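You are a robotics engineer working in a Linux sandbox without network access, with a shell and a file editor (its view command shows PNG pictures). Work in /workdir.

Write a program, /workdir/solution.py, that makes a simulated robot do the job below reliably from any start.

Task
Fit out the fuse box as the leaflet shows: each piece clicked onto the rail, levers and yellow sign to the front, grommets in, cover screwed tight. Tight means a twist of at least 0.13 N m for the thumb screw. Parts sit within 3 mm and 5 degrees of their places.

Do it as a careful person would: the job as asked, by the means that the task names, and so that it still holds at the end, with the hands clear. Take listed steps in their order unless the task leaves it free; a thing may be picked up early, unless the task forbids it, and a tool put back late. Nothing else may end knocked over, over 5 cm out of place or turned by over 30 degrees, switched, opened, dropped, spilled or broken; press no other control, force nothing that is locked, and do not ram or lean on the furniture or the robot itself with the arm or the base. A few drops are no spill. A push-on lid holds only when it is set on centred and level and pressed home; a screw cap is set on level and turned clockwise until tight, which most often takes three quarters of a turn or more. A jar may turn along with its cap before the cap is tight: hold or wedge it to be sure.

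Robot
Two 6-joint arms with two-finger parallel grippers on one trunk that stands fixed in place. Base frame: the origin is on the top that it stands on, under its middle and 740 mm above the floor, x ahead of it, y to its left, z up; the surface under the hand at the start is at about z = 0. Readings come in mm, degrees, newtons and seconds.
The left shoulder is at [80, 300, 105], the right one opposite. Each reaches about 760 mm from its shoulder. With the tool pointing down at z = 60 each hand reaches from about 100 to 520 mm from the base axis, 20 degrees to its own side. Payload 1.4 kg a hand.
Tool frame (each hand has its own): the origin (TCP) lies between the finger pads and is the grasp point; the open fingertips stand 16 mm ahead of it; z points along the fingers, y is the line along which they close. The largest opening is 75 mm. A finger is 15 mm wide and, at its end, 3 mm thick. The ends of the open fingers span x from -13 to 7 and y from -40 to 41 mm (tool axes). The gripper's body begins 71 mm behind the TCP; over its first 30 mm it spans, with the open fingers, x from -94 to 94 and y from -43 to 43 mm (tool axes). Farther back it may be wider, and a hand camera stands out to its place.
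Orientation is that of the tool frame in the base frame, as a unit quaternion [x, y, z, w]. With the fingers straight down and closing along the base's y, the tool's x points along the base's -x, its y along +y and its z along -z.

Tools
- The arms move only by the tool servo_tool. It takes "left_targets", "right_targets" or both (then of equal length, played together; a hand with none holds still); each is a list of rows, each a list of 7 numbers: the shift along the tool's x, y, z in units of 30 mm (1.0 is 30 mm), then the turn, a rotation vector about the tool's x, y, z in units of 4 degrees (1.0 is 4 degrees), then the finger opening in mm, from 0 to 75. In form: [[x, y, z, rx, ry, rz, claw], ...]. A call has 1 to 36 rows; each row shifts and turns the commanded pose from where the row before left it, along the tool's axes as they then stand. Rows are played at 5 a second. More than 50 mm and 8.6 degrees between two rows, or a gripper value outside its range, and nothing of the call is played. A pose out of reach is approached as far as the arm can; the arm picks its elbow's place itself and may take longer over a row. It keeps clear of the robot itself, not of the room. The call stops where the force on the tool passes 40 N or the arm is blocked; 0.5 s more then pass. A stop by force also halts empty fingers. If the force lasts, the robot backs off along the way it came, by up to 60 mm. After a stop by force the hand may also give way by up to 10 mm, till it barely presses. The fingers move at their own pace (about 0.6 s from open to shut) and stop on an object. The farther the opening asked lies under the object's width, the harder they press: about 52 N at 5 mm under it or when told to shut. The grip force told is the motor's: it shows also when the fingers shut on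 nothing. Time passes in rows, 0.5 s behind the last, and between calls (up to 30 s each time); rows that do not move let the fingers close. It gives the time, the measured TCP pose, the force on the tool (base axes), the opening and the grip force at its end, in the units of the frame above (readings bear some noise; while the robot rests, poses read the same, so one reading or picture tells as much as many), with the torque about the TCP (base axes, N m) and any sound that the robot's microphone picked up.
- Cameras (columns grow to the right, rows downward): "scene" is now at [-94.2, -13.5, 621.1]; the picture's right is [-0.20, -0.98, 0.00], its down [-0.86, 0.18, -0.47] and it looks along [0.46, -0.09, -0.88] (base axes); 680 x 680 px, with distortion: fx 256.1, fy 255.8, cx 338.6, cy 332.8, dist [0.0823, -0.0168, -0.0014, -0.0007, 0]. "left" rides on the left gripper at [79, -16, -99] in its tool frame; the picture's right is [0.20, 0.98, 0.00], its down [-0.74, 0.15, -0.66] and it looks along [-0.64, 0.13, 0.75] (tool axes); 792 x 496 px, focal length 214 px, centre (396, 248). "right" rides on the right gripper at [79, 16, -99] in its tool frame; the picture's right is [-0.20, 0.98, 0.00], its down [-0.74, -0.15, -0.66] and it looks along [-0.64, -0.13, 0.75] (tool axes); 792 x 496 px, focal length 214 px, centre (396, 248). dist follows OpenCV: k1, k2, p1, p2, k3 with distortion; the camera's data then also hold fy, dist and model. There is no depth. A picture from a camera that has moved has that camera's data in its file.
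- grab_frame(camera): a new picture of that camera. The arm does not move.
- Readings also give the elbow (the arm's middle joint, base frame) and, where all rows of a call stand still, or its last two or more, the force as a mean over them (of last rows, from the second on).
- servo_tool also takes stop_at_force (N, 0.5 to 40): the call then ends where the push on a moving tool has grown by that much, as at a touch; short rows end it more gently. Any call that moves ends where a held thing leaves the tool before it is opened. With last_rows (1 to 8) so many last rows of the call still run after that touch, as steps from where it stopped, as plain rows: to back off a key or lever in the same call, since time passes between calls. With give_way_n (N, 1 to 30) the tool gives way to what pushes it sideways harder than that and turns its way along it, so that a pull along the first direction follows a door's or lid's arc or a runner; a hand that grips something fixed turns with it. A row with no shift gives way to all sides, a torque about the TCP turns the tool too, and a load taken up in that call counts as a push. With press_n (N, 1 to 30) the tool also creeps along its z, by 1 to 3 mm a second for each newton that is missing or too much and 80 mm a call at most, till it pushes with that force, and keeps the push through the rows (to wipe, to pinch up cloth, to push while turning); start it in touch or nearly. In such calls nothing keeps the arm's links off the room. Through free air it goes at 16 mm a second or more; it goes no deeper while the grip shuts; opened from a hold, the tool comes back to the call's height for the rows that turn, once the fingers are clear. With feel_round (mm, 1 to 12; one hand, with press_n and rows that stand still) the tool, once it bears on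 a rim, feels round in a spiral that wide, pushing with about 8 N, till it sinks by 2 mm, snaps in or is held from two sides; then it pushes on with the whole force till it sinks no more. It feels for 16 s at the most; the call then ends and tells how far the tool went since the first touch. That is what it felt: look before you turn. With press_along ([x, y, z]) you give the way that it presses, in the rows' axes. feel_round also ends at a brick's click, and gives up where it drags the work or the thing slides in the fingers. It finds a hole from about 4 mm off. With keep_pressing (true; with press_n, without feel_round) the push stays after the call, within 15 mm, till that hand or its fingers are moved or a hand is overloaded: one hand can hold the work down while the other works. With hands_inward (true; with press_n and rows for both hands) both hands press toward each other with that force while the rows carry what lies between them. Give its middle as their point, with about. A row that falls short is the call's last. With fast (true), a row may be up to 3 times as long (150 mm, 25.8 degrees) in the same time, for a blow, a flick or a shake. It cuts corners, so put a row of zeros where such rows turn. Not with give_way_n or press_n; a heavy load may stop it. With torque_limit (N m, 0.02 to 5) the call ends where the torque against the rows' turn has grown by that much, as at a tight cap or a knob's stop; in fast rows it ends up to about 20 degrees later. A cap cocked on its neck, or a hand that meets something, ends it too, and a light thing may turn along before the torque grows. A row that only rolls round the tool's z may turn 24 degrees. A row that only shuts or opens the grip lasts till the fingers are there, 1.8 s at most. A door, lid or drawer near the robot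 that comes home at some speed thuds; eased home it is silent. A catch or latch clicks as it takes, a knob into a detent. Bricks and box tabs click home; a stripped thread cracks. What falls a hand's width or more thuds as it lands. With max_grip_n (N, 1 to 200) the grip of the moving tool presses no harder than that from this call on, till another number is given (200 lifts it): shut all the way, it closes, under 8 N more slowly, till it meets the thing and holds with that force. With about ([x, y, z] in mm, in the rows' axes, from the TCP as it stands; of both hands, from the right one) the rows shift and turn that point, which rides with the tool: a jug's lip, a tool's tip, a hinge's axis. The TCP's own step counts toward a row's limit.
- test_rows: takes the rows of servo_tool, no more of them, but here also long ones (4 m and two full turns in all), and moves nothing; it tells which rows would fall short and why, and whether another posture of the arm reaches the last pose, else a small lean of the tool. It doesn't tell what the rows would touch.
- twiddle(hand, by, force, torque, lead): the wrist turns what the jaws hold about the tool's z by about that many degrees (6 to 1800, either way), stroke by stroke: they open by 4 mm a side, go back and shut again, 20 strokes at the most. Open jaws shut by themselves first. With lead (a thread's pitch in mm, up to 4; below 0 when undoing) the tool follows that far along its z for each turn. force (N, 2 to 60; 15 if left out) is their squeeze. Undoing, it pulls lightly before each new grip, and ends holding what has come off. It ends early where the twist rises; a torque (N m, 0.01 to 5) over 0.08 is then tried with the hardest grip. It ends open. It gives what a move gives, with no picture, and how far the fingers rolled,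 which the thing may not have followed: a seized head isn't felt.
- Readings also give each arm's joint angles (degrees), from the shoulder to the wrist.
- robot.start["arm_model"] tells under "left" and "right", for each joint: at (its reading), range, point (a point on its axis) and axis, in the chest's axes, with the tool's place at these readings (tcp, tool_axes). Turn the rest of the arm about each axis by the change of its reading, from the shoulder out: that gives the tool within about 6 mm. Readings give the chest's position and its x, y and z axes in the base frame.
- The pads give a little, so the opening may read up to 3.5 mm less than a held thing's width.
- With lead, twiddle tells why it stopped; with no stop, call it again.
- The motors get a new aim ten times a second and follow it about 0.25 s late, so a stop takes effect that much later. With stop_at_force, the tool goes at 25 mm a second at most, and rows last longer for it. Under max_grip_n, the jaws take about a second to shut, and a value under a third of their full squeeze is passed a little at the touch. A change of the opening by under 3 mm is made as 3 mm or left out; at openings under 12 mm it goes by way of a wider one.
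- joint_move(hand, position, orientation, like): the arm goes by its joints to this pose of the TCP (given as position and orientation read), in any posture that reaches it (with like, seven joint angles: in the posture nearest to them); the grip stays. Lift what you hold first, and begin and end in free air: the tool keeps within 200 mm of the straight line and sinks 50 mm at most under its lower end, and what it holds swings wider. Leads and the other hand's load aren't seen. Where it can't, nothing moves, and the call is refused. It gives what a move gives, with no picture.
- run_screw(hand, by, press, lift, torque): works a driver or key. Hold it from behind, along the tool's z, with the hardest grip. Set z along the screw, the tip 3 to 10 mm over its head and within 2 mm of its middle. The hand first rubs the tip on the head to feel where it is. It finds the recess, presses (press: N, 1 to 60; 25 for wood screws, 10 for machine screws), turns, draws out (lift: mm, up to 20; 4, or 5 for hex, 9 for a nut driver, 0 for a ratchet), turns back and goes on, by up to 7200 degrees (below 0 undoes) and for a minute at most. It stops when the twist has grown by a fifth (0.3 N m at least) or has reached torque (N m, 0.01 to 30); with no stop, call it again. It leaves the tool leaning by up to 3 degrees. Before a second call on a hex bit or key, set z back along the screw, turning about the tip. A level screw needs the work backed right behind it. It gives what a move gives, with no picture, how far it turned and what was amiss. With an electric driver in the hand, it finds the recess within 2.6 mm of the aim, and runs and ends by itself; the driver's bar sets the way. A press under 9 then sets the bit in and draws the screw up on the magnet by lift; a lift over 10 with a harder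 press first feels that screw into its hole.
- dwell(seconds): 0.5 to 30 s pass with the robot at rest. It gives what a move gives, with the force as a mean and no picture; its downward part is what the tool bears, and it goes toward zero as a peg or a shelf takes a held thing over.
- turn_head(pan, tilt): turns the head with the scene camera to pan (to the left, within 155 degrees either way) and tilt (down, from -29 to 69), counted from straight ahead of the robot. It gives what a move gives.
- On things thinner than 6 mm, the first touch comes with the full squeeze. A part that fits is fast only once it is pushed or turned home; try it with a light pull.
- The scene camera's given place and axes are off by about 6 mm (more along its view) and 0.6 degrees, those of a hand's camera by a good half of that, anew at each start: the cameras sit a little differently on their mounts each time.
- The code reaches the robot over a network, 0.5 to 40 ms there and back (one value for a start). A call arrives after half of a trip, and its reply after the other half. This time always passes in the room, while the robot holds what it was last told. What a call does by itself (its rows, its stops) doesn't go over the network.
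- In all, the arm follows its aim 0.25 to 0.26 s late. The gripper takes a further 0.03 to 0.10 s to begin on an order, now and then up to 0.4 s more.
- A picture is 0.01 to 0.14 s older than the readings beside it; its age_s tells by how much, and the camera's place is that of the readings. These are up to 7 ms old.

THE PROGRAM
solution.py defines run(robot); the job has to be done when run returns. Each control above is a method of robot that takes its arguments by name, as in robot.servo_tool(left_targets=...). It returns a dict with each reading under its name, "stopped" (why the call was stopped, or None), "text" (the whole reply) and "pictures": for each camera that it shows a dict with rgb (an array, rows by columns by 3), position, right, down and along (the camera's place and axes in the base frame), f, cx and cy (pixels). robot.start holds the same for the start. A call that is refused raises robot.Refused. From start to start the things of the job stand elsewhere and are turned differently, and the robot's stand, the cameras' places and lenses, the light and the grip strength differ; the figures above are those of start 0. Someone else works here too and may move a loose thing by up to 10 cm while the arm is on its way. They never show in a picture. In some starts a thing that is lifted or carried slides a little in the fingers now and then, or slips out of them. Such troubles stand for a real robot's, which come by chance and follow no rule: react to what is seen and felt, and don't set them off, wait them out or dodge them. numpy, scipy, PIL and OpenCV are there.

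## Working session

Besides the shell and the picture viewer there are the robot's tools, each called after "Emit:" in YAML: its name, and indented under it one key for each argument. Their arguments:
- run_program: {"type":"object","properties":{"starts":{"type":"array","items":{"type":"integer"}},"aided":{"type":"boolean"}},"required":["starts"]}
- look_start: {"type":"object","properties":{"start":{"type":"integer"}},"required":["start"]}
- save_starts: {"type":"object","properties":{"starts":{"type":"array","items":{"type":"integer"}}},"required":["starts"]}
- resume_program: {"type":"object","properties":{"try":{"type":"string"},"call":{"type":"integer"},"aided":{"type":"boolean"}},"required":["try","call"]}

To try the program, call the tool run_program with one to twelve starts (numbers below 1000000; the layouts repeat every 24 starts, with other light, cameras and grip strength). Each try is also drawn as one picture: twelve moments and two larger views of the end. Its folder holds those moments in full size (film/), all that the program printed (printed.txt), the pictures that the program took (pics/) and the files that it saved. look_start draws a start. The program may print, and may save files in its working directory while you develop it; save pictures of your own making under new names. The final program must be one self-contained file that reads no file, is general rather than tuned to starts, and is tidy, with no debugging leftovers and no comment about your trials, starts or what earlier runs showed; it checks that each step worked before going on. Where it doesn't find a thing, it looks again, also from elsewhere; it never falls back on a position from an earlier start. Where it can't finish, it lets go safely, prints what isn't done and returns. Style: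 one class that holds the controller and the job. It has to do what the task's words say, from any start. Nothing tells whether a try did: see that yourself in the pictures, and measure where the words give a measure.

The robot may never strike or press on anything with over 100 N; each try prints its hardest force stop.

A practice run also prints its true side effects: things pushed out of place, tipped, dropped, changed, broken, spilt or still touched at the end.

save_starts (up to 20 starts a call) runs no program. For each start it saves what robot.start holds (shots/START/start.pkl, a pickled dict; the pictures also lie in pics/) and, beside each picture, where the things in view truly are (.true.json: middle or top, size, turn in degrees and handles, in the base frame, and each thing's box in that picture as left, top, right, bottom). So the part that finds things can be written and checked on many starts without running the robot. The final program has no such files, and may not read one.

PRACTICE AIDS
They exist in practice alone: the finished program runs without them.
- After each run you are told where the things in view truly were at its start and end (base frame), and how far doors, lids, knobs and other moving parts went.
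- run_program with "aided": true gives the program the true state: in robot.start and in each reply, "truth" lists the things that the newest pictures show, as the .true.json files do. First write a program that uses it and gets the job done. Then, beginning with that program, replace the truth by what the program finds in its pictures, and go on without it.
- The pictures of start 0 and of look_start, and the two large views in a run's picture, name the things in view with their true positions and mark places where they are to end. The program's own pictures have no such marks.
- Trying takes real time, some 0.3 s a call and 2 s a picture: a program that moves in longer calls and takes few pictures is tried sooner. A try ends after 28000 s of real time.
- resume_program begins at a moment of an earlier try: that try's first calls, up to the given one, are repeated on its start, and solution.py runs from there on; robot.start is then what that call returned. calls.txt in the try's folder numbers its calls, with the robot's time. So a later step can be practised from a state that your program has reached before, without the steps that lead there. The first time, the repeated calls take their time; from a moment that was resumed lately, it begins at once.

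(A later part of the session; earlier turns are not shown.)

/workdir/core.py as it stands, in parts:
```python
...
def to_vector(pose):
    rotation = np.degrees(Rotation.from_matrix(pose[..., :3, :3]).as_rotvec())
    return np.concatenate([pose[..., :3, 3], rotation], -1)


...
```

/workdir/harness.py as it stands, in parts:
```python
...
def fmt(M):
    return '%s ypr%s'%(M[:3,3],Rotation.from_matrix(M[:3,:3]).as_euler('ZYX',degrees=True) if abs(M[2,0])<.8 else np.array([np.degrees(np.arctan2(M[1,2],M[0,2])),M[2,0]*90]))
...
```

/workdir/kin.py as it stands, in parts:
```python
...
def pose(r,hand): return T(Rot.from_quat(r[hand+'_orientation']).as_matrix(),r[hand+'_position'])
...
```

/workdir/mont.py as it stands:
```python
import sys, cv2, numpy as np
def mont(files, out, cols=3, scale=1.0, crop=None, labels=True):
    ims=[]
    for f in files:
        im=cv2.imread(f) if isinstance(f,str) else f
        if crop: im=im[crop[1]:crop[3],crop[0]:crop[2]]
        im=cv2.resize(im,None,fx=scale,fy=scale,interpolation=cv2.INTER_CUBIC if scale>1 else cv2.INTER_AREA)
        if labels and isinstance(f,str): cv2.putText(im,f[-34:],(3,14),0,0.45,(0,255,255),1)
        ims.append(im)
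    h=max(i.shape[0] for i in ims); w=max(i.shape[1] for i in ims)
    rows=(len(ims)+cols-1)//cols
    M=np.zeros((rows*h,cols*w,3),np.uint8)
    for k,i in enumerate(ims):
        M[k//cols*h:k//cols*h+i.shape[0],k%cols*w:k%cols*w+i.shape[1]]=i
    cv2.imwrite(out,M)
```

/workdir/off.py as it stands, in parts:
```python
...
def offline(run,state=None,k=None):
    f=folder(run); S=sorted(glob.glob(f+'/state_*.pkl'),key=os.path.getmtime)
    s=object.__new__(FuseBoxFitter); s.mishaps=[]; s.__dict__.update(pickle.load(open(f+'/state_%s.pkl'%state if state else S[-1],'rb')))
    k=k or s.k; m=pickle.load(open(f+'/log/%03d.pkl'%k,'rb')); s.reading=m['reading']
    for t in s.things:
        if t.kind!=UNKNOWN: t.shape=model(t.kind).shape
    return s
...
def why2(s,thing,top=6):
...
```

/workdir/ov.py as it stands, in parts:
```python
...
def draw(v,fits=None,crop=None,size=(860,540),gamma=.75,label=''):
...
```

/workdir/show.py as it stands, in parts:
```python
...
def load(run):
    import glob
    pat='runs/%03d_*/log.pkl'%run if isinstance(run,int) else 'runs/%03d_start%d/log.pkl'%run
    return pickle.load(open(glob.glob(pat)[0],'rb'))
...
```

```bash
cd /workdir; grep -E "map |missing" runs/055_start73/log.txt | cut -c1-120 | grep -E "yellow|leaf|missing|box|unk"; cat > t_73.py <<'EOF'
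from off import *
s=offline('55:73','s2')
y=[t for t in s.things if t.kind==ORDER[1]][0]
print(fmt(y.pose),y.pose[:3,2], [w[:,:2].round()[::2].tolist() for w in s.walls], s.bench.reach, to_vector(s.bench.pose), s.arm.errors)
why2(s,y,8)
EOF
python t_73.py
```

```text
  map box [290.8 345.9  35.1]
  map leaflet  err [10.5  0.7 -0.5] [-90.1   0.    0. ] | y-90 t0 f0.0
  map yellow t err [-0.5 -2.3  0.4] [ 58.2 -90. ] | y58 t90 f0.0
  map yellow t err [ 4.  -3.4 -0.3] [58.1 90. ] | y58 t90 f0.7
  missing set() bench 0.0 [ 721 1110   95  400] 1
[443.1 665.1  18.3] ypr[ 58.2 -90. ] [0.5 0.8 0. ] [[[731.0, -710.0], [731.0, 1400.0], [1121.0, -710.0], [1121.0, 1400.0]]] [ 721 1110   95  400] [0. 0. 0. 0. 0. 0.] [ 0.9 -0.5  0.2 -0.7 -1.3  1.9  4.6 -2.1  0.4  0.2 -0.3  0.  -0.9  0.5 -0.1  0.3  0. ]
  w44/53 lean -134 slack -10.2 -10.2 room 1.6 hand 1.6 at tool [  7.  30. -13.] world [492. 696.  35.]
  w44/53 lean -126 slack -10.2 -10.2 room -0.6 hand -0.6 at tool [ 7. 27. -6.] world [492. 692.  33.]
  w44/53 lean -110 slack -10.2 -10.2 room -5.6 hand -5.6 at tool [ 7. 27. -6.] world [493. 692.  28.]
  w44/53 lean  -90 slack -10.2 -10.2 room 4.5 hand 4.5 at tool [-24.  27.  -8.] world [447. 720.  37.]
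  w44/53 lean  -90 slack -10.2 -10.2 room 2.5 hand 2.5 at tool [  1. -26.  15.] world [442. 723.   8.]
  w44/53 lean  -70 slack -10.2 -10.2 room 2.5 hand 2.5 at tool [-17.  27.   1.] world [444. 722.  28.]
  w44/53 lean  -70 slack -10.2 -10.2 room 2.5 hand 2.5 at tool [  7. -27.   8.] world [445. 721.  18.]
  w44/53 lean  -54 slack -10.2 -10.2 room 2.5 hand 2.5 at tool [-17.  27.   1.] world [446. 721.  30.]
```

View /workdir/runs/055_start73/pics/000_scene.png

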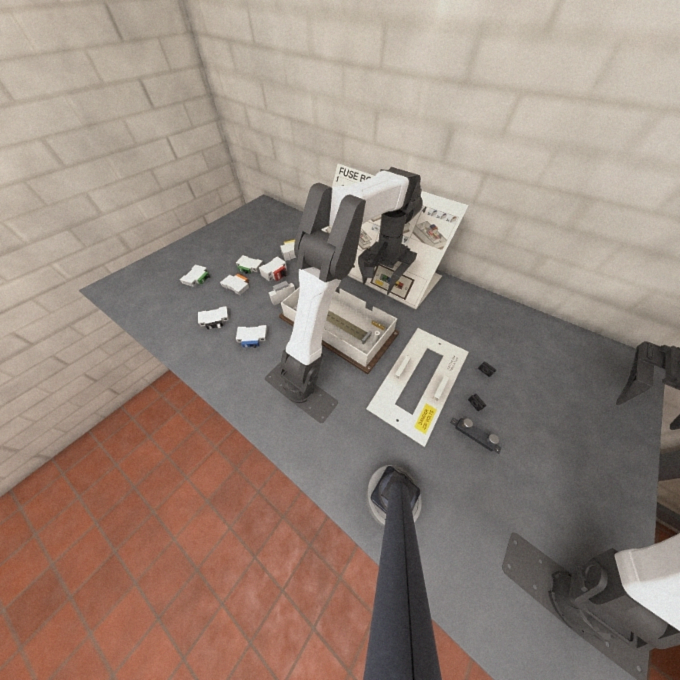

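```bash
cd /workdir; awk '/CHECKPOINT s1/,0' runs/055_start76/log.txt | grep -vE " box 0|agreement|see (screw|thumb|cover)|leaflet [0-9]" | cut -c1-190 | head -48
```

```text
143 t362 CHECKPOINT s1 call 143
143 t362 plan red isolator left cost inf lean 12 w 45 final 3.1s
143 t362 DRAG red isolator [503.1 708.7] [-77.9 -45. ] lean 40 ytilt 0.00
147 t372 #30 see red isolator True 0.93 moved [-0.7  0.   1.3  0.1  0.2  0.1] facing 1.2 
150 t377 on top  lag [-10.3  -7.1 -25.5] F [-6.1, -6.8, 1.3] w 10.0
151 t381 dragged  lag [-21.4 -14.4 -26.5] F [4.6, 5.2, 4.9] w 10.0
154 t385 #31 see red isolator True 0.91 moved [ 0.  0. -0. -0. -0.  0.] facing 0.7 
154 t385 plan red isolator left cost 31.8 lean -70 w 44.0 [100.9 648.2  17.7] ypr[-36.7  90. ] 2.6s
157 t392 #32 see red isolator True 0.91 moved [-0.8  0.7  1.1 -0.2  0.   0.1] facing 0.7 
157 t392 #32 see black shed trip True 0.94 moved [-1.2 -1.9  0.2 -0.2 -0.2 -0. ] facing 1.8 
157 t392 #32 see blue heater trip True 0.64 moved [-2.5 -1.9 -1.1 -0.   0.3 -0.4] facing 15.3 
   [166] STOP stopped in row 9 (left hand): the held thing left the tool; the commanded pose is now the measured one
Trying again: the red isolator slipped out.
166 t405 RECOVER red isolator held False w 0.0 tool [278.2 652.7  87.9]
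167 t405   truth []
173 t412 #34 see black shed trip True 0.79 moved [ 1.6 -0.2  1.  -0.3 -0.4  0.2] facing 5.0 
173 t412 #34 see green lighting trip False 0.34 moved [-0.  0.  0.  0.  0.  0.] facing 1.7 
173 t412 #34 id [424.4 654.6] 97 -> None | red  0.57/207/0.76/1.0 cabl 0.46/92/0.42/0.5 cabl 0.61/125/0.36/0.5 cabl 0.46/103/0.37/0.7
173 t412 #34 id [360.5 644.9] 78 -> None | red  0.58/209/0.76/0.6
173 t412 #34 id [446.4 732.4] 69 -> None | 
173 t412 #34 id [348.5 698.1] 63 -> None | 
173 t412 #34 id [456.2 684.8] 26 -> None | red  0.58/209/0.76/1.0 cabl 0.41/80/0.42/0.7 cabl 0.48/100/0.39/0.9 cabl 0.43/90/0.34/0.9 thum 0.65/97/-0.04/0.3
173 t412 #34 id [393.2 729.2] 24 -> None | 
177 t449 #35 id [349.9 671.9] 287 -> None | blan 0.50/119/0.32/0.9
177 t449 #35 id [447.1 651.7] 201 -> None | 
177 t449 #35 id [407.5 722.2] 128 -> None | cabl 0.46/89/0.48/0.4 cabl 0.45/88/0.47/0.4 cabl 0.42/97/0.47/0.4
177 t449 #35 id [392.7 627.7] 121 -> None | cabl 0.51/63/0.30/0.6 cabl 0.44/71/0.26/0.6
177 t449 #35 id [462.6 703.7] 65 -> None | 
177 t449 #35 id [368.5 709.7] 26 -> None | cabl 0.42/63/0.55/1.0
181 t482 #36 see black shed trip True 0.74 moved [-0.1 -0.9 -1.   0.2  0.4  0. ] facing 10.7 
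181 t482 #36 see purple ring trip True 0.94 moved [-1.2 -3.1 -3.1 -0.3  0.6 -0.1] facing 6.2 
181 t482 #36 see blanking piece True 0.77 moved [ 3.  -3.9  0.4  0.  -0.7 -0.9] facing 0.0 
181 t482 #36 id [419.2 654.9] 198 -> None | red  0.42/152/0.77/0.9 cabl 0.44/66/0.28/0.5
181 t482 #36 id [360.8 645.9] 100 -> None | red  0.42/152/0.77/0.1
181 t482 #36 id [436.3 736.3] 72 -> None | 
181 t482 #36 id [350.2 700.4] 67 -> None | 
181 t482 #36 id [448.8 690.4] 25 -> None | red  0.42/153/0.77/1.0 cabl 0.47/92/0.22/0.4
181 t482 #36 id [393.  732.2] 22 -> None | 
181 t482 #36 id [165.2 755.8] 12 -> None | purp 0.92/232/0.00/0.0 thum 0.47/46/0.24/0.3
185 t516 #37 see black shed trip True 0.90 moved [-0.   3.5  1.4  0.2 -0.5 -0.3] facing 14.7 
185 t516 #37 see purple ring trip True 0.92 moved [ 2.   0.8  2.2  0.3 -0.2  0.1] facing 9.1 
185 t516 #37 id [362.  646.3] 141 -> None | 
185 t516 #37 id [471.1 679.9] 88 -> None | blan 0.41/106/0.59/0.6
185 t516 #37 id [409.8 726.5] 86 -> None | 
185 t516 #37 id [474.8 744.2] 72 -> None | 
185 t516 #37 id [343.1 694.3] 67 -> None | 
185 t516 #37 id [418.9 647.7] 46 -> None | cabl 0.41/83/0.40/0.7 cabl 0.42/104/0.41/0.7 cabl 0.48/98/0.45/0.8
185 t516 #37 id [507. 614.] 24 -> None | 
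```

```bash
cd /workdir; awk '/CHECKPOINT s3/,0' runs/055_start75/log.txt | grep -vE " box 0|see (screw|thumb|cover)|leaflet [0-9]" | cut -c1-150 | grep -vE "id .*None \| *$" | head -44; python ov.py 55:76 32,34,35,36,37,38
```

```text
256 t591 CHECKPOINT s3 call 256
256 t591 plan orange cooker trip left cost 30.3 lean -105 w 45 [154.8 604.    8.7] ypr[167.3  90. ] 3.3s
260 t600 #45 see orange cooker trip True 0.97 moved [-0.5  0.6  1.2  0.  -0.2 -0. ] facing 9.4 
260 t600 #45 see purple ring trip True 0.74 moved [-0.  -0.7  0.5  0.1  0.1  0. ] facing 13.6 
   [268] STOP stopped in row 9 (left hand): the held thing left the tool; the commanded pose is now the measured one
Trying again: the orange cooker trip slipped out.
268 t612 RECOVER orange cooker trip held False w 0.0 tool [165.2 673.8  77.1]
269 t612   truth []
275 t619 #47 see blue heater trip True 0.86 moved [ 1.2 -0.3 -0.8  0.2 -0.1  0. ] facing 10.4 
275 t619 #47 id [253.3 676.5] 169 -> orange cooker trip | oran 0.97/281/0.92/1.0
275 t619 plan orange cooker trip left cost 30.5 lean -90 w 45 [176.7 503.5   8.7] ypr[175.7  90. ] 7.3s
279 t632 #48 see orange cooker trip True 0.95 moved [-0.6  0.5 -1.8 -0.  -0.2  0.1] facing 1.3 
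279 t632 #48 see blue heater trip True 0.87 moved [-1.1  0.3  1.9 -0.3  0.  -0.1] facing 14.1 
279 t632 #48 see purple ring trip True 0.82 moved [-0.2  1.5  0.1 -0.2  0.1  0. ] facing 14.4 
   [287] STOP stopped in row 5 (left hand): the held thing left the tool; the commanded pose is now the measured one
Trying again: the orange cooker trip slipped out.
287 t644 RECOVER orange cooker trip held False w 0.0 tool [193.5 669.3  82.5]
288 t644   truth []
295 t652 #50 see blue heater trip True 0.81 moved [ 0.4 -0.3 -0.4  0.1 -0.1  0. ] facing 16.0 
295 t652 #50 see green lighting trip True 0.90 moved [-1.1 -1.5  1.9 -0.1  0.1  0. ] facing 7.1 
295 t652 #50 id [253.  673.7] 216 -> orange cooker trip | oran 0.97/274/0.87/1.0 cabl 0.41/42/0.40/0.6
295 t652 #50 id [174.  733.9] 14 -> None | blue 0.78/159/0.86/0.3
295 t652 plan orange cooker trip left cost 30.1 lean -90 w 45 [158.6 551.    8.7] ypr[-174.3   90. ] 3.9s
299 t672 #51 see orange cooker trip True 0.95 moved [-0.7 -0.4  1.4  0.4 -0.2  0. ] facing 1.2 
299 t672 #51 see blue heater trip True 0.86 moved [-0.4  0.1 -1.4  0.1  0.2 -0.1] facing 19.6 
299 t672 #51 see purple ring trip True 0.84 moved [-0.1 -1.4 -0.   0.2  0.   0.1] facing 15.0 
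309 t686 #52 grip 0.87 n197 [ 0.5 -0.  -0.7  0.3  0.3 -1. ] w 44.3
315 t694 #53 see orange cooker trip True 0.97 moved [ 0.5 -1.6  0.7  0.4 -0.3  0.6] facing 2.7 
315 t694 plan orange cooker trip left cost 16.9 lean -56 w 45 [130.3 520.3   0. ] ypr[-163.    0.    0.] 3.7s
319 t702 #54 see orange cooker trip True 0.89 moved [-0.2 -0.6  0.1  0.2 -0.   0. ] facing 3.7 
329 t720 #55 grip 0.62 n108 [ 1.8 -0.   1.2  0.1 -1.3 -0.2] w 44.0
335 t728 #56 see orange cooker trip True 0.85 moved [ 1.8  0.8 -0.1  0.4  0.1  0.1] facing 8.5 
335 t728 plan orange cooker trip left cost 4.2 lean 12 w 45 final 0.2s
339 t733 #57 see orange cooker trip True 0.94 moved [-0.8 -1.1 -0.1 -0.   0.  -0.3] facing 13.7 
339 t733 #57 see purple ring trip True 0.98 moved [ 0.7  0.6 -0.1 -0.2 -0.2 -0.2] facing 15.1 
   [346] STOP stopped in row 19 (left hand): the held thing left the tool; the commanded pose is now the measured one
Trying again: the orange cooker trip slipped out.
346 t746 RECOVER orange cooker trip held False w 0.0 tool [287.4 338.2 168.1]
347 t746   truth []
356 t761 #60 see purple ring trip True 0.95 moved [ 0.2 -1.4 -0.2  0.   0.1  0.2] facing 15.5 
356 t761 #60 id [467.3 444.9] 21 -> None | cabl 0.56/81/0.33/0.5 cabl 0.59/66/0.31/0.4
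359 t778 #61 see black shed trip True 0.91 moved [ 0.3  2.9  2.3  0.1  0.  -0.5] facing 25.6 
359 t778 #61 see green lighting trip True 0.88 moved [ 0.   0.6 -1.6  0.  -0.2 -0.1] facing 29.6 
359 t778 #61 see blanking piece True 0.95 moved [ 0.8  3.3 -2.3  0.4  0.  -0.3] facing 0.0 
```

View /workdir/v/a.png

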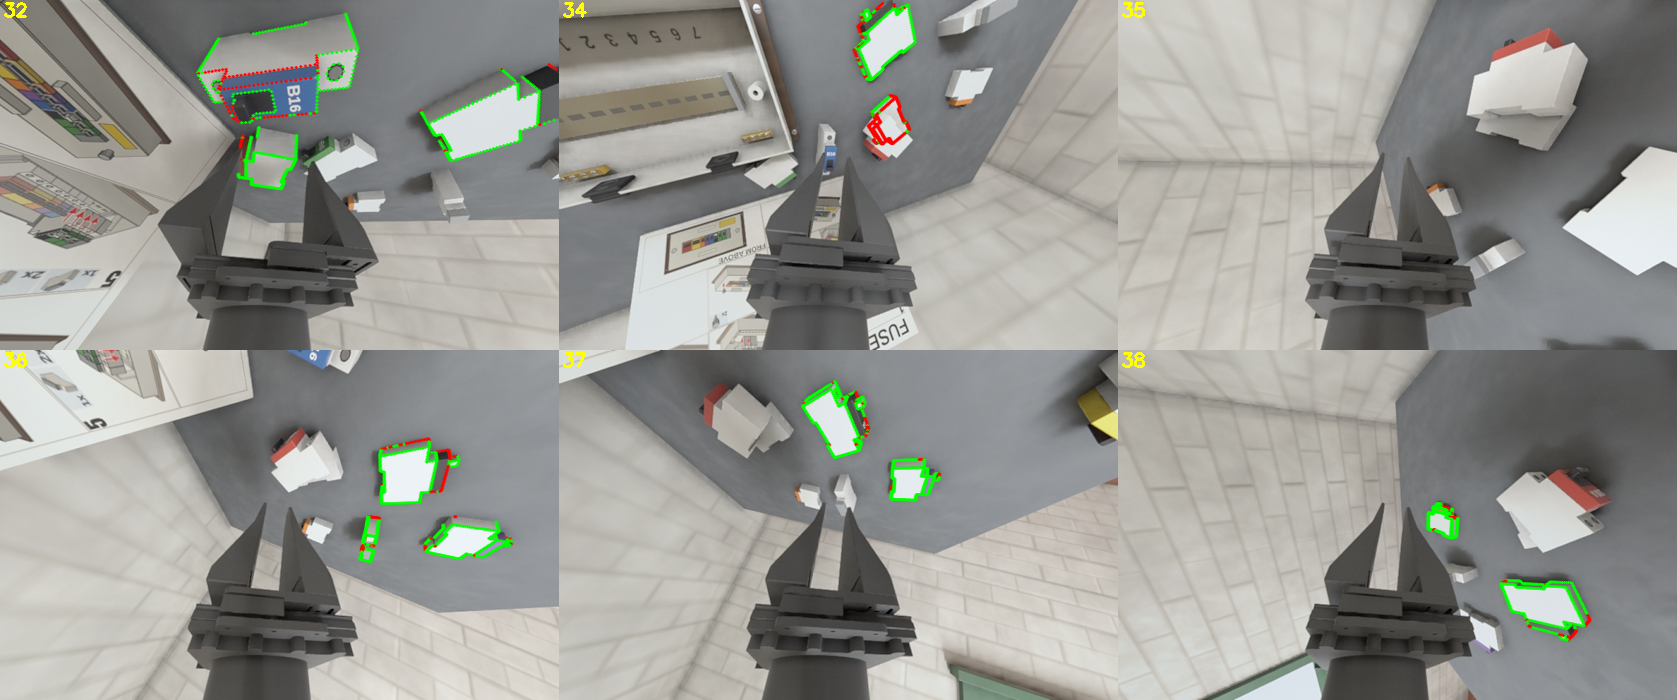

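```bash
cd /workdir; sed -n 60,305p src/3_vision.py
```

```text
            slope[slope == 0] = 1e-9
            meets = -(shape.planes[:, :3] @ start + shape.planes[:, 3] - margin).astype('f4') / slope
            entering = np.where(slope < 0, meets, -np.inf)
            enter = np.maximum.reduceat(entering, shape.starts, 1)
            leave = np.minimum.reduceat(np.where(slope > 0, meets, np.inf), shape.starts, 1)
            enter[(enter > leave) | (enter < 0)] = np.inf
            first = enter.min(1) < hit.depth[k]
            k, depth, part = k[first], enter[first].min(1), enter[first].argmin(1)
            normal = shape.planes[(entering[first] == depth[:, None]).argmax(1), :3] @ pose[:3, :3].T
            hit.depth[k], hit.body[k], hit.part[k], hit.normal[k] = depth, number, part, normal
            mirrored = directions[k] - 2 * normal * (directions[k] * normal).sum(1, keepdims=True)
            hit.colour[k] = np.where(shape.shiny[part, None], np.interp(mirrored[:, 2:], *MIRRORED),
                                     shape.colours[part] * (.72 + .28 * np.clip(normal[:, 2:], -.5, 1)))
    return hit


def outline(view, shape, pose, others, every=1):
    """The points of a shape's edges that should show, with the contrast across them.

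    Off the bench there is no telling what a shiny part mirrors, and so which side of its edges is brighter.
    """
    eye = view.pose[:3, 3]
    points = carry(pose, shape.points)
    pixels = project(view, points)
    k = np.nonzero((pixels > 3).all(1) & (pixels < view.size - 4).all(1)
                   & ((points - eye) @ view.pose[:3, 2] > 15))[0][::every]
    points, pixels, along = points[k], pixels[k], shape.along[k] @ pose[:3, :3].T
    sight = unit(points - eye)
    across = np.cross(sight, along)
    aside = unit(across) * .2 / view.focal[0]
    hit = cast([(shape, pose)] + others, eye, np.vstack([sight - aside, sight + aside]))
    own, contrast = (hit.body == 0).reshape(2, -1), hit.colour[len(k):] - hit.colour[:len(k)]
    shiny = (own & shape.shiny[hit.part * (hit.body == 0)].reshape(2, -1)).any(0)
    sharp = ((hit.normal[len(k):] * hit.normal[:len(k)]).sum(1) < .5) | ~own.all(0)
    contrast[shiny & ~sharp] = 0
    shiny &= sharp & ((pose[Z, 3] > 25) | (norm(contrast, axis=1) < .3))
    contrast[shiny] = .15
    shows = ((hit.depth.reshape(2, -1).max(0) > norm(points - eye, axis=1) - 1.5) & (norm(across, axis=1) > .25)
             & own.any(0) & (norm(contrast, axis=1) > .14))
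    normals = unit(project(view, points + along * .1) - pixels)[:, ::-1] * (-1, 1)
    normals *= np.sign(((project(view, points + across * .1) - pixels) * normals).sum(1))[:, None]
    return Record(points=shape.points[k][shows], pixels=pixels[shows], normals=normals[shows],
                  contrast=contrast[shows], shiny=shiny[shows])


def probe(view, edges, reach):
    """How far along its normal each edge lies in the picture, and how clear it is."""
    steps = np.arange(-reach - 1.5, reach + 1.51, .5)
    line = edges.pixels[:, None] + steps[:, None] * edges.normals[:, None]
    along = edges.normals[:, None, ::-1] * (-1, 1)
    profile = sum(cv2.remap(view.image, (line + a * along).astype('f4'), None, cv2.INTER_CUBIC,
                            borderMode=cv2.BORDER_REPLICATE) for a in (-1, 0, 1)) / 3
    profile = (profile * unit(edges.contrast)[:, None]).sum(2)
    slope = (profile[:, 4:] + profile[:, 3:-1] - profile[:, 1:-3] - profile[:, :-4]) / 2
    slope[edges.shiny] = abs(slope[edges.shiny])
    before, here, after, steps = slope[:, :-2], slope[:, 1:-1], slope[:, 2:], steps[3:-3]
    merit = np.minimum(here / norm(edges.contrast, axis=1)[:, None], .5) * np.exp(-.8 * (steps / reach) ** 2)
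    merit[(here < before) | (here <= after)] = -1
    best = np.arange(len(merit)), merit.argmax(1)
    offset = steps[best[1]] + .25 * (before - after)[best] / np.minimum((before + after - 2 * here)[best], -1e-6)
    clear = np.where(merit[best] > 0, np.clip((here[best] - .025) / .08, 0, 1), 0)
    return np.where(clear > 0, offset, 0), clear


def slopes(view, blur):
    """Gradients of the picture's log colours, scaled to the height of a step."""
    if blur not in view.slopes:
        smooth = cv2.GaussianBlur(np.log(view.image + .06), (0, 0), blur)
        view.slopes[blur] = [cv2.Sobel(smooth, -1, *way) * np.hypot(blur, 1) * .31 for way in ((1, 0), (0, 1))]
    return view.slopes[blur]


def sweep(view, shape, pose, others, axes, reach, coarse=2.0):
    """The shift within the xy plane of axes that lays the outline best on the picture's edges."""
    distance = max((carry(pose, shape.middle) - view.pose[:3, 3]) @ view.pose[:3, 2], 60)
    scale = view.focal[0] / distance
    step = max(coarse / scale, reach / 14)
    edges = outline(view, shape, pose, others, max(1, len(shape.points) // 330))
    if len(edges.points) < 8:
        return 0.0, pose
    span = np.arange(-(reach // step), reach // step + .5) * step
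    offsets = grid(span, span) @ axes[:3, :2].T
    pixels = project(view, carry(pose, edges.points).astype('f4') + offsets[:, None].astype('f4'))
    by_x, by_y = ((sample(slope, pixels) * unit(edges.contrast).astype('f4')).sum(2) / 1.73
                  for slope in slopes(view, min((1, 1.5, 2.2, 3.2, 4.5), key=lambda b: abs(b - .55 * step * scale))))
    nx, ny = edges.normals.T.astype('f4')
    rise = by_x * nx + by_y * ny
    match = np.clip((np.where(edges.shiny, abs(rise), rise) - .5 * abs(by_y * nx - by_x * ny)) / .3, -.3, 1)
    merit = match.sum(1) / (len(nx) + 6) * (1 - .1 * (offsets ** 2).sum(1) / max(reach, 1) ** 2)
    return merit.max(), shift(*offsets[merit.argmax()]) @ pose


def fit(view, shape, prior, others, spread, axes=np.eye(4), start=None, reaches=(5, 3, 2, 2)):
    """The pose that lays a shape's edges on the picture's.

    spread tells how far it may be from the prior, along and about the given axes. The
    result's support is the share of the edges that were found where they should be.
    """
    pivot = shift(*shape.middle)
    pivot[:3, :3] = prior[:3, :3].T @ axes[:3, :3]
    back, belief = inv(pivot), np.diag(np.asarray(spread, float) ** -2)
    pose = prior if start is None else start
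    for reach in reaches:
        edges = outline(view, shape, pose, others)
        if len(edges.points) < 8:
            return Record(pose=pose, support=0.0, count=0, information=belief, pivot=pivot)
        offset, clear = probe(view, edges, reach)
        goal = (edges.pixels * edges.normals).sum(1) + offset
        for _ in range(3):
            nudged = pose @ pivot @ from_vector(np.eye(7, 6, -1) * .02) @ back
            places = (project(view, carry(nudged, edges.points)) * edges.normals).sum(2)
            slope, miss = (places[1:] - places[0]) / .02, goal - places[0]
            weighted = slope * clear / (1 + (4 * miss / reach) ** 2) ** 2 / (reach / 2) ** 2
            information = weighted @ slope.T + belief
            pull = weighted @ miss - belief @ to_vector(back @ inv(prior) @ pose @ pivot)
            pose = pose @ pivot @ from_vector(np.linalg.solve(information, pull)) @ back
    found = clear * (abs(miss) < .8)
    return Record(pose=pose, support=found.mean(), count=found.sum(), information=information, pivot=pivot)


def track(view, shape, prior, others, spread, axes=np.eye(4)):
    """Like fit, but first searches as far as spread allows in the xy plane of the axes."""
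    middle, frame = carry(prior, shape.middle), axes.copy()
    frame[:3, 3] = middle
    step = np.degrees(4 / shape.radius)
    count = min(int(2 * spread[5] / step), 6)
    trials = sorted((sweep(view, shape, frame @ turn(Z, k * step) @ inv(frame) @ prior, others, axes,
                           2 * max(spread[:2])) for k in range(-count, count + 1)), key=lambda trial: -trial[0])
    starts = [prior] + [pose for _, pose in trials[:2]]
    if abs(unit(middle - view.pose[:3, 3]) @ axes[:3, Z]) < .75:
        starts.append(sweep(view, shape, prior, others, view.pose, 2 * max(spread[:2]))[1])
    return max((fit(view, shape, prior, others, spread, axes, start) for start in starts),
               key=lambda result: result.count * result.support)


def patch(view, shape, pose, border=0):
    """Pixels that cover a shape in the picture."""
    corners = project(view, carry(pose, shape.corners))
    low, high = np.clip([corners.min(0) - border, corners.max(0) + border], 0, view.size - 1)
    step = max(1.0, (high - low).max() / 110)
    return grid(np.arange(low[0], high[0] + .1, step), np.arange(low[1], high[1] + .1, step))


def log_colours(view, pixels):
    return np.log(sample(view.image, pixels[None])[0] + .03)


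def difference(view, shape, first, second, others):
    """Evidence, from the colours alone, that a shape has the first pose rather than the second."""
    pixels = patch(view, shape, first)
    a, b = (cast([(shape, pose)] + others, view.pose[:3, 3], rays(view, pixels)) for pose in (first, second))
    change = np.log(a.colour / b.colour)
    both = (norm(change, axis=1) > .5) & (a.body <= 0) & (b.body <= 0)
    if both.sum() < 6:
        return 0.0
    seen, change = log_colours(view, pixels[both]), change[both]
    change -= change.mean(0)
    return float(((seen - seen.mean(0)) * change).sum() / max((change ** 2).sum(), 1e-6) * np.sqrt(both.sum()))


def likeness(view, shape, pose, others, among=False):
    """The correlation of a shape's colours and the bench's round it, or also those of the others, with the picture."""
    pixels = patch(view, shape, pose, 5)
    hit = cast([(shape, pose)] + others, view.pose[:3, 3], rays(view, pixels))
    close = cast([(shape, pose)], view.pose[:3, 3], rays(view, pixels), 6).body == 0
    use = close & ((hit.body <= 0) | among)
    if (hit.body == 0).sum() < 20:
        return 0.0
    seen, drawn = (colours - colours.mean(0) for colours in (log_colours(view, pixels[use]), np.log(hit.colour[use])))
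    return float((seen * drawn).sum() / max(norm(seen) * norm(drawn), 1e-6))


def cap_kind(view, kind, pose, others):
    """The piece, as wide as this kind, whose cap has the colour that the picture shows; None if it is hidden."""
    shape = model(kind).shape
    pixels = patch(view, shape, pose)
    hit = cast([(shape, pose)] + others, view.pose[:3, 3], rays(view, pixels))
    kinds = [other for other in CAPS if half_width(other) == half_width(kind)]
    tints = np.log((np.array([CAPS[other] for other in kinds]) + .03) / (np.array(WHITE) + .03))
    strengths, costs = np.arange(.6, 1.6, .05)[:, None, None], []
    for face in abs(hit.normal @ pose[:3, :3]).T > .9:
        cap, body = (pixels[face & (hit.body == 0) & np.isin(hit.part, parts)] for parts in ((0,), (1, 2)))
        count = min(len(cap), len(body))
        if count >= 12:
            miss = np.median(log_colours(view, cap), 0) - np.median(log_colours(view, body), 0) - strengths * tints
            miss -= .7 * miss.mean(2, keepdims=True)
            costs.append(count * (norm(miss, axis=2) + .1 * np.maximum(.9 - strengths[..., 0], 0)).min(0))
    return kinds[np.argmin(sum(costs))] if costs else None


def search(view, shape, rest, places, yaws, reach, others):
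    """The best fit of a shape that rests on the bench near one of some places.

    A small shape has few edges, so more starts are tried and its colours count too.
    """
    small, rest = shape.radius < 25, shift(*-carry(rest, shape.middle)[:2]) @ rest
    poses = [shift(*place) @ turn(Z, yaw) @ rest for place in places for yaw in yaws]
    trials = [sweep(view, shape, pose, others, np.eye(4), reach, 1.3 if small else 2) for pose in poses]
    starts = [pose for _, pose in sorted(trials, key=lambda trial: -trial[0])[:7 if small else 3]]
    if shape.shiny.all():
        starts[4:] = glints(view, shape, poses, others, reach)[:4]
    fits = [fit(view, shape, pose, others, LOOSELY, reaches=(4 if small else 7, 4, 3, 2, 2)) for pose in starts]
    return max(fits, key=lambda found: found.support + likeness(view, shape, found.pose, others) if small
               else found.count * found.support)


def search_askew(view, kind, place, reach, others):
    """The best fit of a thing that lies, or leans, on what is at the height of a place."""
    shape, headings, fits = model(kind).shape, np.arange(0, 360, 60), []
    tilts = [turn(Y, 90)] if kind == SCREW else turn(Z, headings) @ turn(Y, 20) @ turn(Z, -headings)
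    for (rest, turns), tilt in itertools.product(model(kind).lies, [np.eye(4), *tilts]):
        rest = shift(z=place[Z] - carry(tilt @ rest, shape.corners)[:, Z].min()) @ tilt @ rest
        fits.append(search(view, shape, rest, [place[:2]], np.arange(0, turns, 18), reach, others))

    def merit(found):
        return found.count ** .5 * found.support * max(likeness(view, shape, found.pose, others, True), .1)

    fits = sorted(fits, key=merit)[-6:]
    if kind != SCREW:
        fits = [fit(view, shape, found.pose @ way, others, FREELY, reaches=(7, 5, 3, 2, 2)) for found in fits for way in MIRROR]
    return max(fits, key=merit)


def glints(view, shape, poses, others, reach):
    """Poses on the bench, each shifted to where a shiny shape looks most like the picture; the best come first."""
    middle = carry(poses[0], shape.middle)
    centre, depth = project(view, middle), max((middle - view.pose[:3, 3]) @ view.pose[:3, 2], 60)
    scale = np.hypot(view.focal[0], norm(centre - view.centre)) / depth
    step = max(1.0, scale * max(shape.radius + 3, reach / 2) / 24)
    half, border = (int(length * scale / step) + 2 for length in (shape.radius + 3, reach))
    steps = step * np.arange(-half - border, half + border + 1)
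    pixels = centre + grid(steps, steps)
    sight = rays(view, pixels)
    seen, free = log_colours(view, pixels).mean(1), cast(others, view.pose[:3, 3], sight, 1.5).body < 0
    seen = np.clip(seen - np.median(seen[free] if free.any() else seen), -.15, .7) * free
    seen, sight = (array.reshape(len(steps), len(steps), -1) for array in (seen.astype('f4'), sight))
    sight, trials = sight[border:-border, border:-border].reshape(-1, 3), []
    for pose in poses:
        drawn = np.log(cast([(shape, pose)], view.pose[:3, 3], sight).colour.mean(1), dtype='f4')
        drawn = cv2.GaussianBlur(drawn.reshape(2 * half + 1, -1), (0, 0), .8)
        _, alike, _, place = cv2.minMaxLoc(cv2.matchTemplate(seen, drawn, cv2.TM_CCOEFF_NORMED))
        found, = on_level(view, centre + step * (np.array([place[::-1]]) - border), middle[Z])
        trials.append((alike, shift(*found - middle) @ pose))
    return [pose for _, pose in sorted(trials, key=lambda trial: -trial[0])]
```

```bash
cd /workdir; for n in 75 76; do echo == $n; grep -E "agreement" runs/055_start$n/log.txt | cut -c1-100 | awk '{print}' | sort -t'[' -k3 -r | head -7; grep -c agreement runs/055_start$n/log.txt; done; grep -nE "RECOVER|agreement" runs/055_start75/log.txt | awk '{print $1,$2,$3}' | cut -d: -f2 | uniq -c | head -20
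```

```text
== 75
543 t1325 agreement [251. 333.  23.] []
532 t1277 agreement [119.  81.  14.] [0.33, 0.08]
432 t1002 agreement [343.  94.  25.] [0.29, 0.03, 0.01]
543 t1325 agreement [226. 422.  62.] [0.28, -0.04]
637 t1617 agreement [213.  54.  20.] [0.27, 0.03, 0.1]
532 t1277 agreement [338.  12.  11.] [0.26, 0.18, 0.17]
432 t1002 agreement [291.  12.  35.] [0.26, 0.06, -0.01]
72
== 76
720 t3064 agreement [349. 465.  40.] []
573 t2415 agreement [248. 483.  42.] []
296 t1305 agreement [136.  75.  30.] [0.36, 0.06, 0.0]
573 t2415 agreement [333. 304.  44.] [0.29, 0.12, 0.07]
710 t3021 agreement [235. 129.  35.] [0.28, 0.11]
296 t1305 agreement [344. 102.  33.] [0.27, 0.03, 0.03]
296 t1305 agreement [196.  63.  49.] [0.24, 0.0, 0.01]
127
      1 268 t612 RECOVER
      1 287 t644 RECOVER
      1 346 t746 RECOVER
     15 432 t1002 agreement
      8 441 t1048 agreement
     15 532 t1277 agreement
     11 543 t1325 agreement
      1 543 t1325 RECOVER
     15 637 t1617 agreement
      8 646 t1659 agreement
      1 646 t1659 RECOVER
```

```bash
cd /workdir; python - <<'EOF'
import pickle,glob
for n in (75,76):
    L=[]
    for f in sorted(glob.glob('runs/055_start%d/log/*.pkl'%n)):
        m=pickle.load(open(f,'rb')); L.append((int(f[-7:-4]),m['call']))
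    print(n,[x for x in L if (400<x[1]<445 if n==75 else 260<x[1]<310)])
EOF
grep -E "agreement" runs/055_start75/log.txt | sed -n 16,23p;  grep -E "agreement" runs/055_start76/log.txt | head -8
```

```text
75 [(73, 401), (74, 406), (75, 409), (76, 413), (77, 416), (78, 420), (79, 423), (80, 426), (81, 429), (82, 432), (83, 435), (84, 438), (85, 441)]
76 [(59, 261), (60, 265), (61, 268), (62, 272), (63, 276), (64, 280), (65, 284), (66, 287), (67, 290), (68, 293), (69, 296), (70, 299), (71, 302), (72, 306)]
441 t1048 agreement [264. 489.  60.] [0.03, 0.03]
441 t1048 agreement [337. 413.  35.] [0.2, 0.16, 0.19]
441 t1048 agreement [246. 342.  34.] [0.12, -0.0, 0.11]
441 t1048 agreement [294. 350.  38.] [0.2, 0.03, 0.18]
441 t1048 agreement [340. 279.  62.] [0.24, 0.05, 0.11]
441 t1048 agreement [252. 228.  32.] [0.15, 0.0]
441 t1048 agreement [269. 370.  64.] [0.02, 0.16, 0.04]
441 t1048 agreement [234. 268.  48.] [-0.01, 0.23, -0.0]
265 t1195 agreement [385. 678.  31.] [0.11, 0.02, 0.11]
265 t1195 agreement [401. 662.  35.] [0.17, 0.43, 0.11]
276 t1229 agreement [123. 738.  34.] [0.01, 0.11, 0.06]
287 t1266 agreement [290. 723.  35.] [0.07, -0.0, -0.0]
296 t1305 agreement [177. -21.  52.] [0.12, 0.02, 0.04]
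296 t1305 agreement [136.  75.  30.] [0.36, 0.06, 0.0]
296 t1305 agreement [239.   6.  32.] [0.15, 0.04, 0.02]
296 t1305 agreement [196.  63.  49.] [0.24, 0.0, 0.01]
```

```bash
cd /workdir; python - <<'EOF'
from ov import *
mont([draw(load('55:75',k),size=(560,350),fits=[]) for k in (83,84,85)]+[draw(load('55:76',k),size=(560,350),fits=[]) for k in (58,59,60)],'v/a.png',3)
EOF
```

```text
(no output)
```

View /workdir/v/a.png

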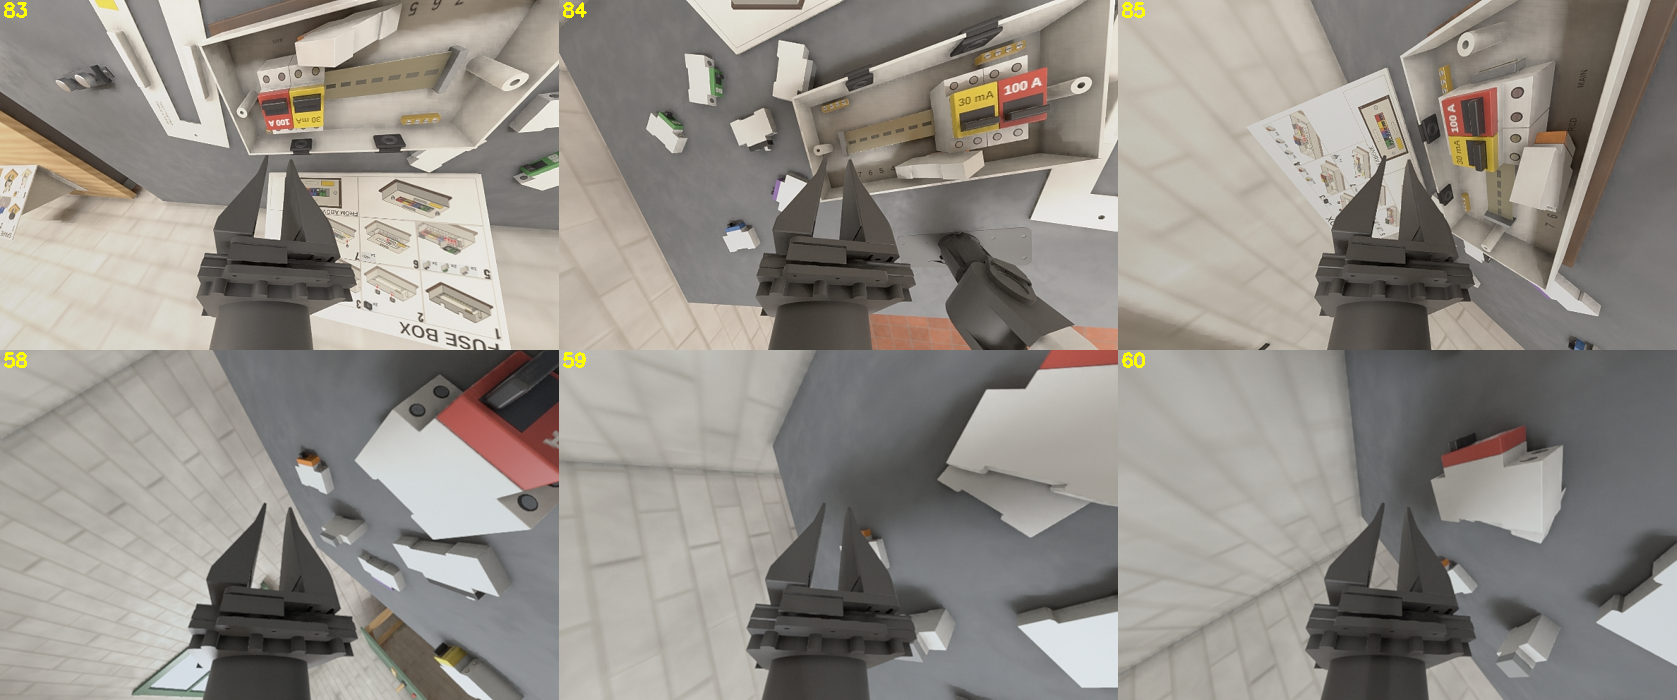

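```bash
cd /workdir; grep -n "^def \|^[A-Z_, ]* = " src/2_shapes.py | cut -c1-150; sed -n '/^def piece_parts/,/^def grommet/p' src/2_shapes.py | head -40; sed -n '/^def grasp/,$p' src/2_shapes.py | head -120; sed -n 1,16p src/3_vision.py; sed -n '/^def strays/,$p' src/3_vision.py
```

```text
3:WHITE, BENCH, DARK, BLACK = (.85, .85, .82), (.38, .38, .39), (.2, .2, .2), (.12, .12, .12)
4:METAL = (.7, .68, .64)
5:CAPS = {'red isolator': (.69, .29, .25), 'yellow trip switch': (.85, .74, .25),
9:WIDE = ('red isolator', 'yellow trip switch')
10:GROMMET, COVER, SCREW = 'cable grommet', 'cover', 'thumb screw'
11:BOX, LEAFLET, HOLDER, UNKNOWN = 'box', 'leaflet', 'screw holder', 'unknown'
12:RIM, RAIL_TOP, POST_X, NOTCH_X, WALL_Y = 70.2, 23.5, 132.0, 60.0, 73.5
13:PLATE, SHOULDER, NOSE, FOOT, NOTCH_Z, FLOOR = 4.0, 44.0, 62.0, 19.6, 43.0, 15.2
14:SHANK, NECK, HEAD = 11.5, 19.0, 31.0
15:BOTH = (-1, 1)
16:STANDS = shift((-27, 27), 0, 3)     # of the screws in their holder
19:def disc(x, y, radius, heights, sides=16):
24:def decal(xs, ys, z):
28:def solid(parts, step=3.0):
52:def finger_parts(hand, width):
62:def palm_parts(hand, width):
68:def gripper(hand, width):
80:def robot_shapes():
96:def half_width(kind):
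100:def piece_parts(kind):
118:def box_parts():
133:def cover_parts():
143:def grommet_parts():
153:def screw_parts():
158:def holder_parts():
166:def loaded_holder(screws):
171:def leaflet_parts():
181:TIP = np.array([0, 0, 15.0])
182:FINGER = np.array([(7, 16), (-7, 16), (-29, -12), (-61, -50), (7, -50)], float)     # tool x, z
185:def pinches(site, width, face, barred, leans, cost=0.0):
217:FAR = 500
218:MIRROR = (np.eye(4), turn(Z, 180))
222:def piece_grasps(half):
242:def all_round(site, width, face, cost):
254:def seating(grasps, most):
261:def model(kind):
301:def levelled(kind, pose):
def piece_parts(kind):
    """The first part is the coloured cap; the lever is towards -y."""
    half = half_width(kind)
    xs = (-half, half)
    parts = [(grid(xs, (-22.5, 22.5), (52, NOSE)), CAPS[kind]), (grid(xs, (-40.5, 40.5), (4, SHOULDER)), WHITE),
             (grid(xs, (-22.5, 22.5), (SHOULDER - 1, 52)), WHITE)]
    for s in BOTH:
        foot = ((40.5, 0), (40.5, 5), (17.9, 5), (17.9, 1.5), (19.4, 0))
        parts.append((np.array([(x, s * y, z) for x in xs for y, z in foot]), WHITE))
    if kind != 'blanking piece':
        parts += [(grid((4.2 - half, half - 4.2), (-15.7, -9.2), (NOSE, 69.7)),
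                   WHITE if kind == 'black shed trip' else BLACK),
                  (decal((2.8 - half, half - 2.8), (-17, 2), NOSE), BLACK)]
        parts += [(disc(x, 32 * s, 4.2, (SHOULDER, SHOULDER + .05), 10), DARK)
                  for s in BOTH for x in ((-9, 9) if kind in WIDE else (0,))]
    return parts


def box_parts():
    height = (12, RIM)
    parts = [(grid((-165, 165), (-85, 85), (0, 12.4)), (.36, .22, .15)),
             (grid((-149, 149), (-74, 74), (12, FLOOR)), (.68, .68, .66)),
             (grid((-150, 150), (-75, -72), height), WHITE), (grid((-150, 150), (72, 75), (12, 46.2)), WHITE),
             (grid((-47.2, 47.2), (72, 75), (44, RIM)), WHITE),
             (grid((-109, 109), (-17.5, 17.5), (RAIL_TOP - 2, RAIL_TOP)), (.52, .49, .34))]
    for s in BOTH:
        parts += [(grid((150 * s, 147 * s), (-75, 75), height), WHITE),
                  (grid((72.8 * s, 150 * s), (72, 75), (44, RIM)), WHITE),
                  (disc(POST_X * s, 0, 7.2, height), WHITE), (disc(POST_X * s, 0, 2.5, (RIM, RIM + .05), 10), BLACK),
                  (grid((100 * s, 106.5 * s), (-20, 20), (RAIL_TOP - 1, 35.2)), (.5, .5, .52))]
    return parts + [(decal((18 * k - 6, 18 * k + 6), (-2.5, 2.5), RAIL_TOP), (.36, .35, .31)) for k in range(-5, 6)]


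def cover_parts():
    parts = [(decal((-125, -55), (-66, -38), PLATE), (.9, .8, .2))]
    for s in BOTH:
        for xs, ys in (((-150, 150), (23.5 * s, 75 * s)), ((100 * s, 150 * s), (-24, 24))):
            parts += [(grid(xs, ys, (0, PLATE - .1)), (.6, .6, .6)), (grid(xs, ys, (PLATE - .1, PLATE)), WHITE)]
        parts += [(grid((-34, 34), (46 * s, 58 * s), (PLATE, 20)), WHITE),
                  (disc(POST_X * s, 0, 3.2, (PLATE, PLATE + .05), 10), DARK)]
# ---------------------------------------------------------------- vision

LOOSELY = (8, 8, 1.5, .6, .6, 8)        # how far a thing may be from where it is expected: mm and degrees
ON_BENCH = (5, 5, 1.5, .6, .6, 4)
FREELY = (5, 5, 5, 6, 6, 6)
IN_HOLDER = (.8, .8, .8, .6, .6, .1)
IN_HAND = (5, 5, .4, .3, .3, 3)
MIRRORED = ((-.7, -.35, .1, .6), (.27, .44, .48, .62))      # how steeply a mirrored ray rises, and the brightness that it meets


def camera_pose(picture):
    pose = shift(*picture['position'])
    u, _, v = np.linalg.svd(np.stack([picture['right'], picture['down'], picture['along']], 1))
    pose[:3, :3] = u @ v
    return pose

def strays(view, bodies, margin):
    """The pixels beside sharp edges that belong to none of the bodies."""
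    fine, coarse = (cv2.GaussianBlur(np.log(view.image + .06), (0, 0), blur) for blur in (.8, 1.8))
    pixels = 2.0 * np.argwhere(((((fine - coarse) ** 2).mean(2) > .05 ** 2) & view.valid)[::2, ::2])[:, ::-1]
    return pixels[cast(bodies, view.pose[:3, 3], rays(view, pixels), margin).body < 0]
```

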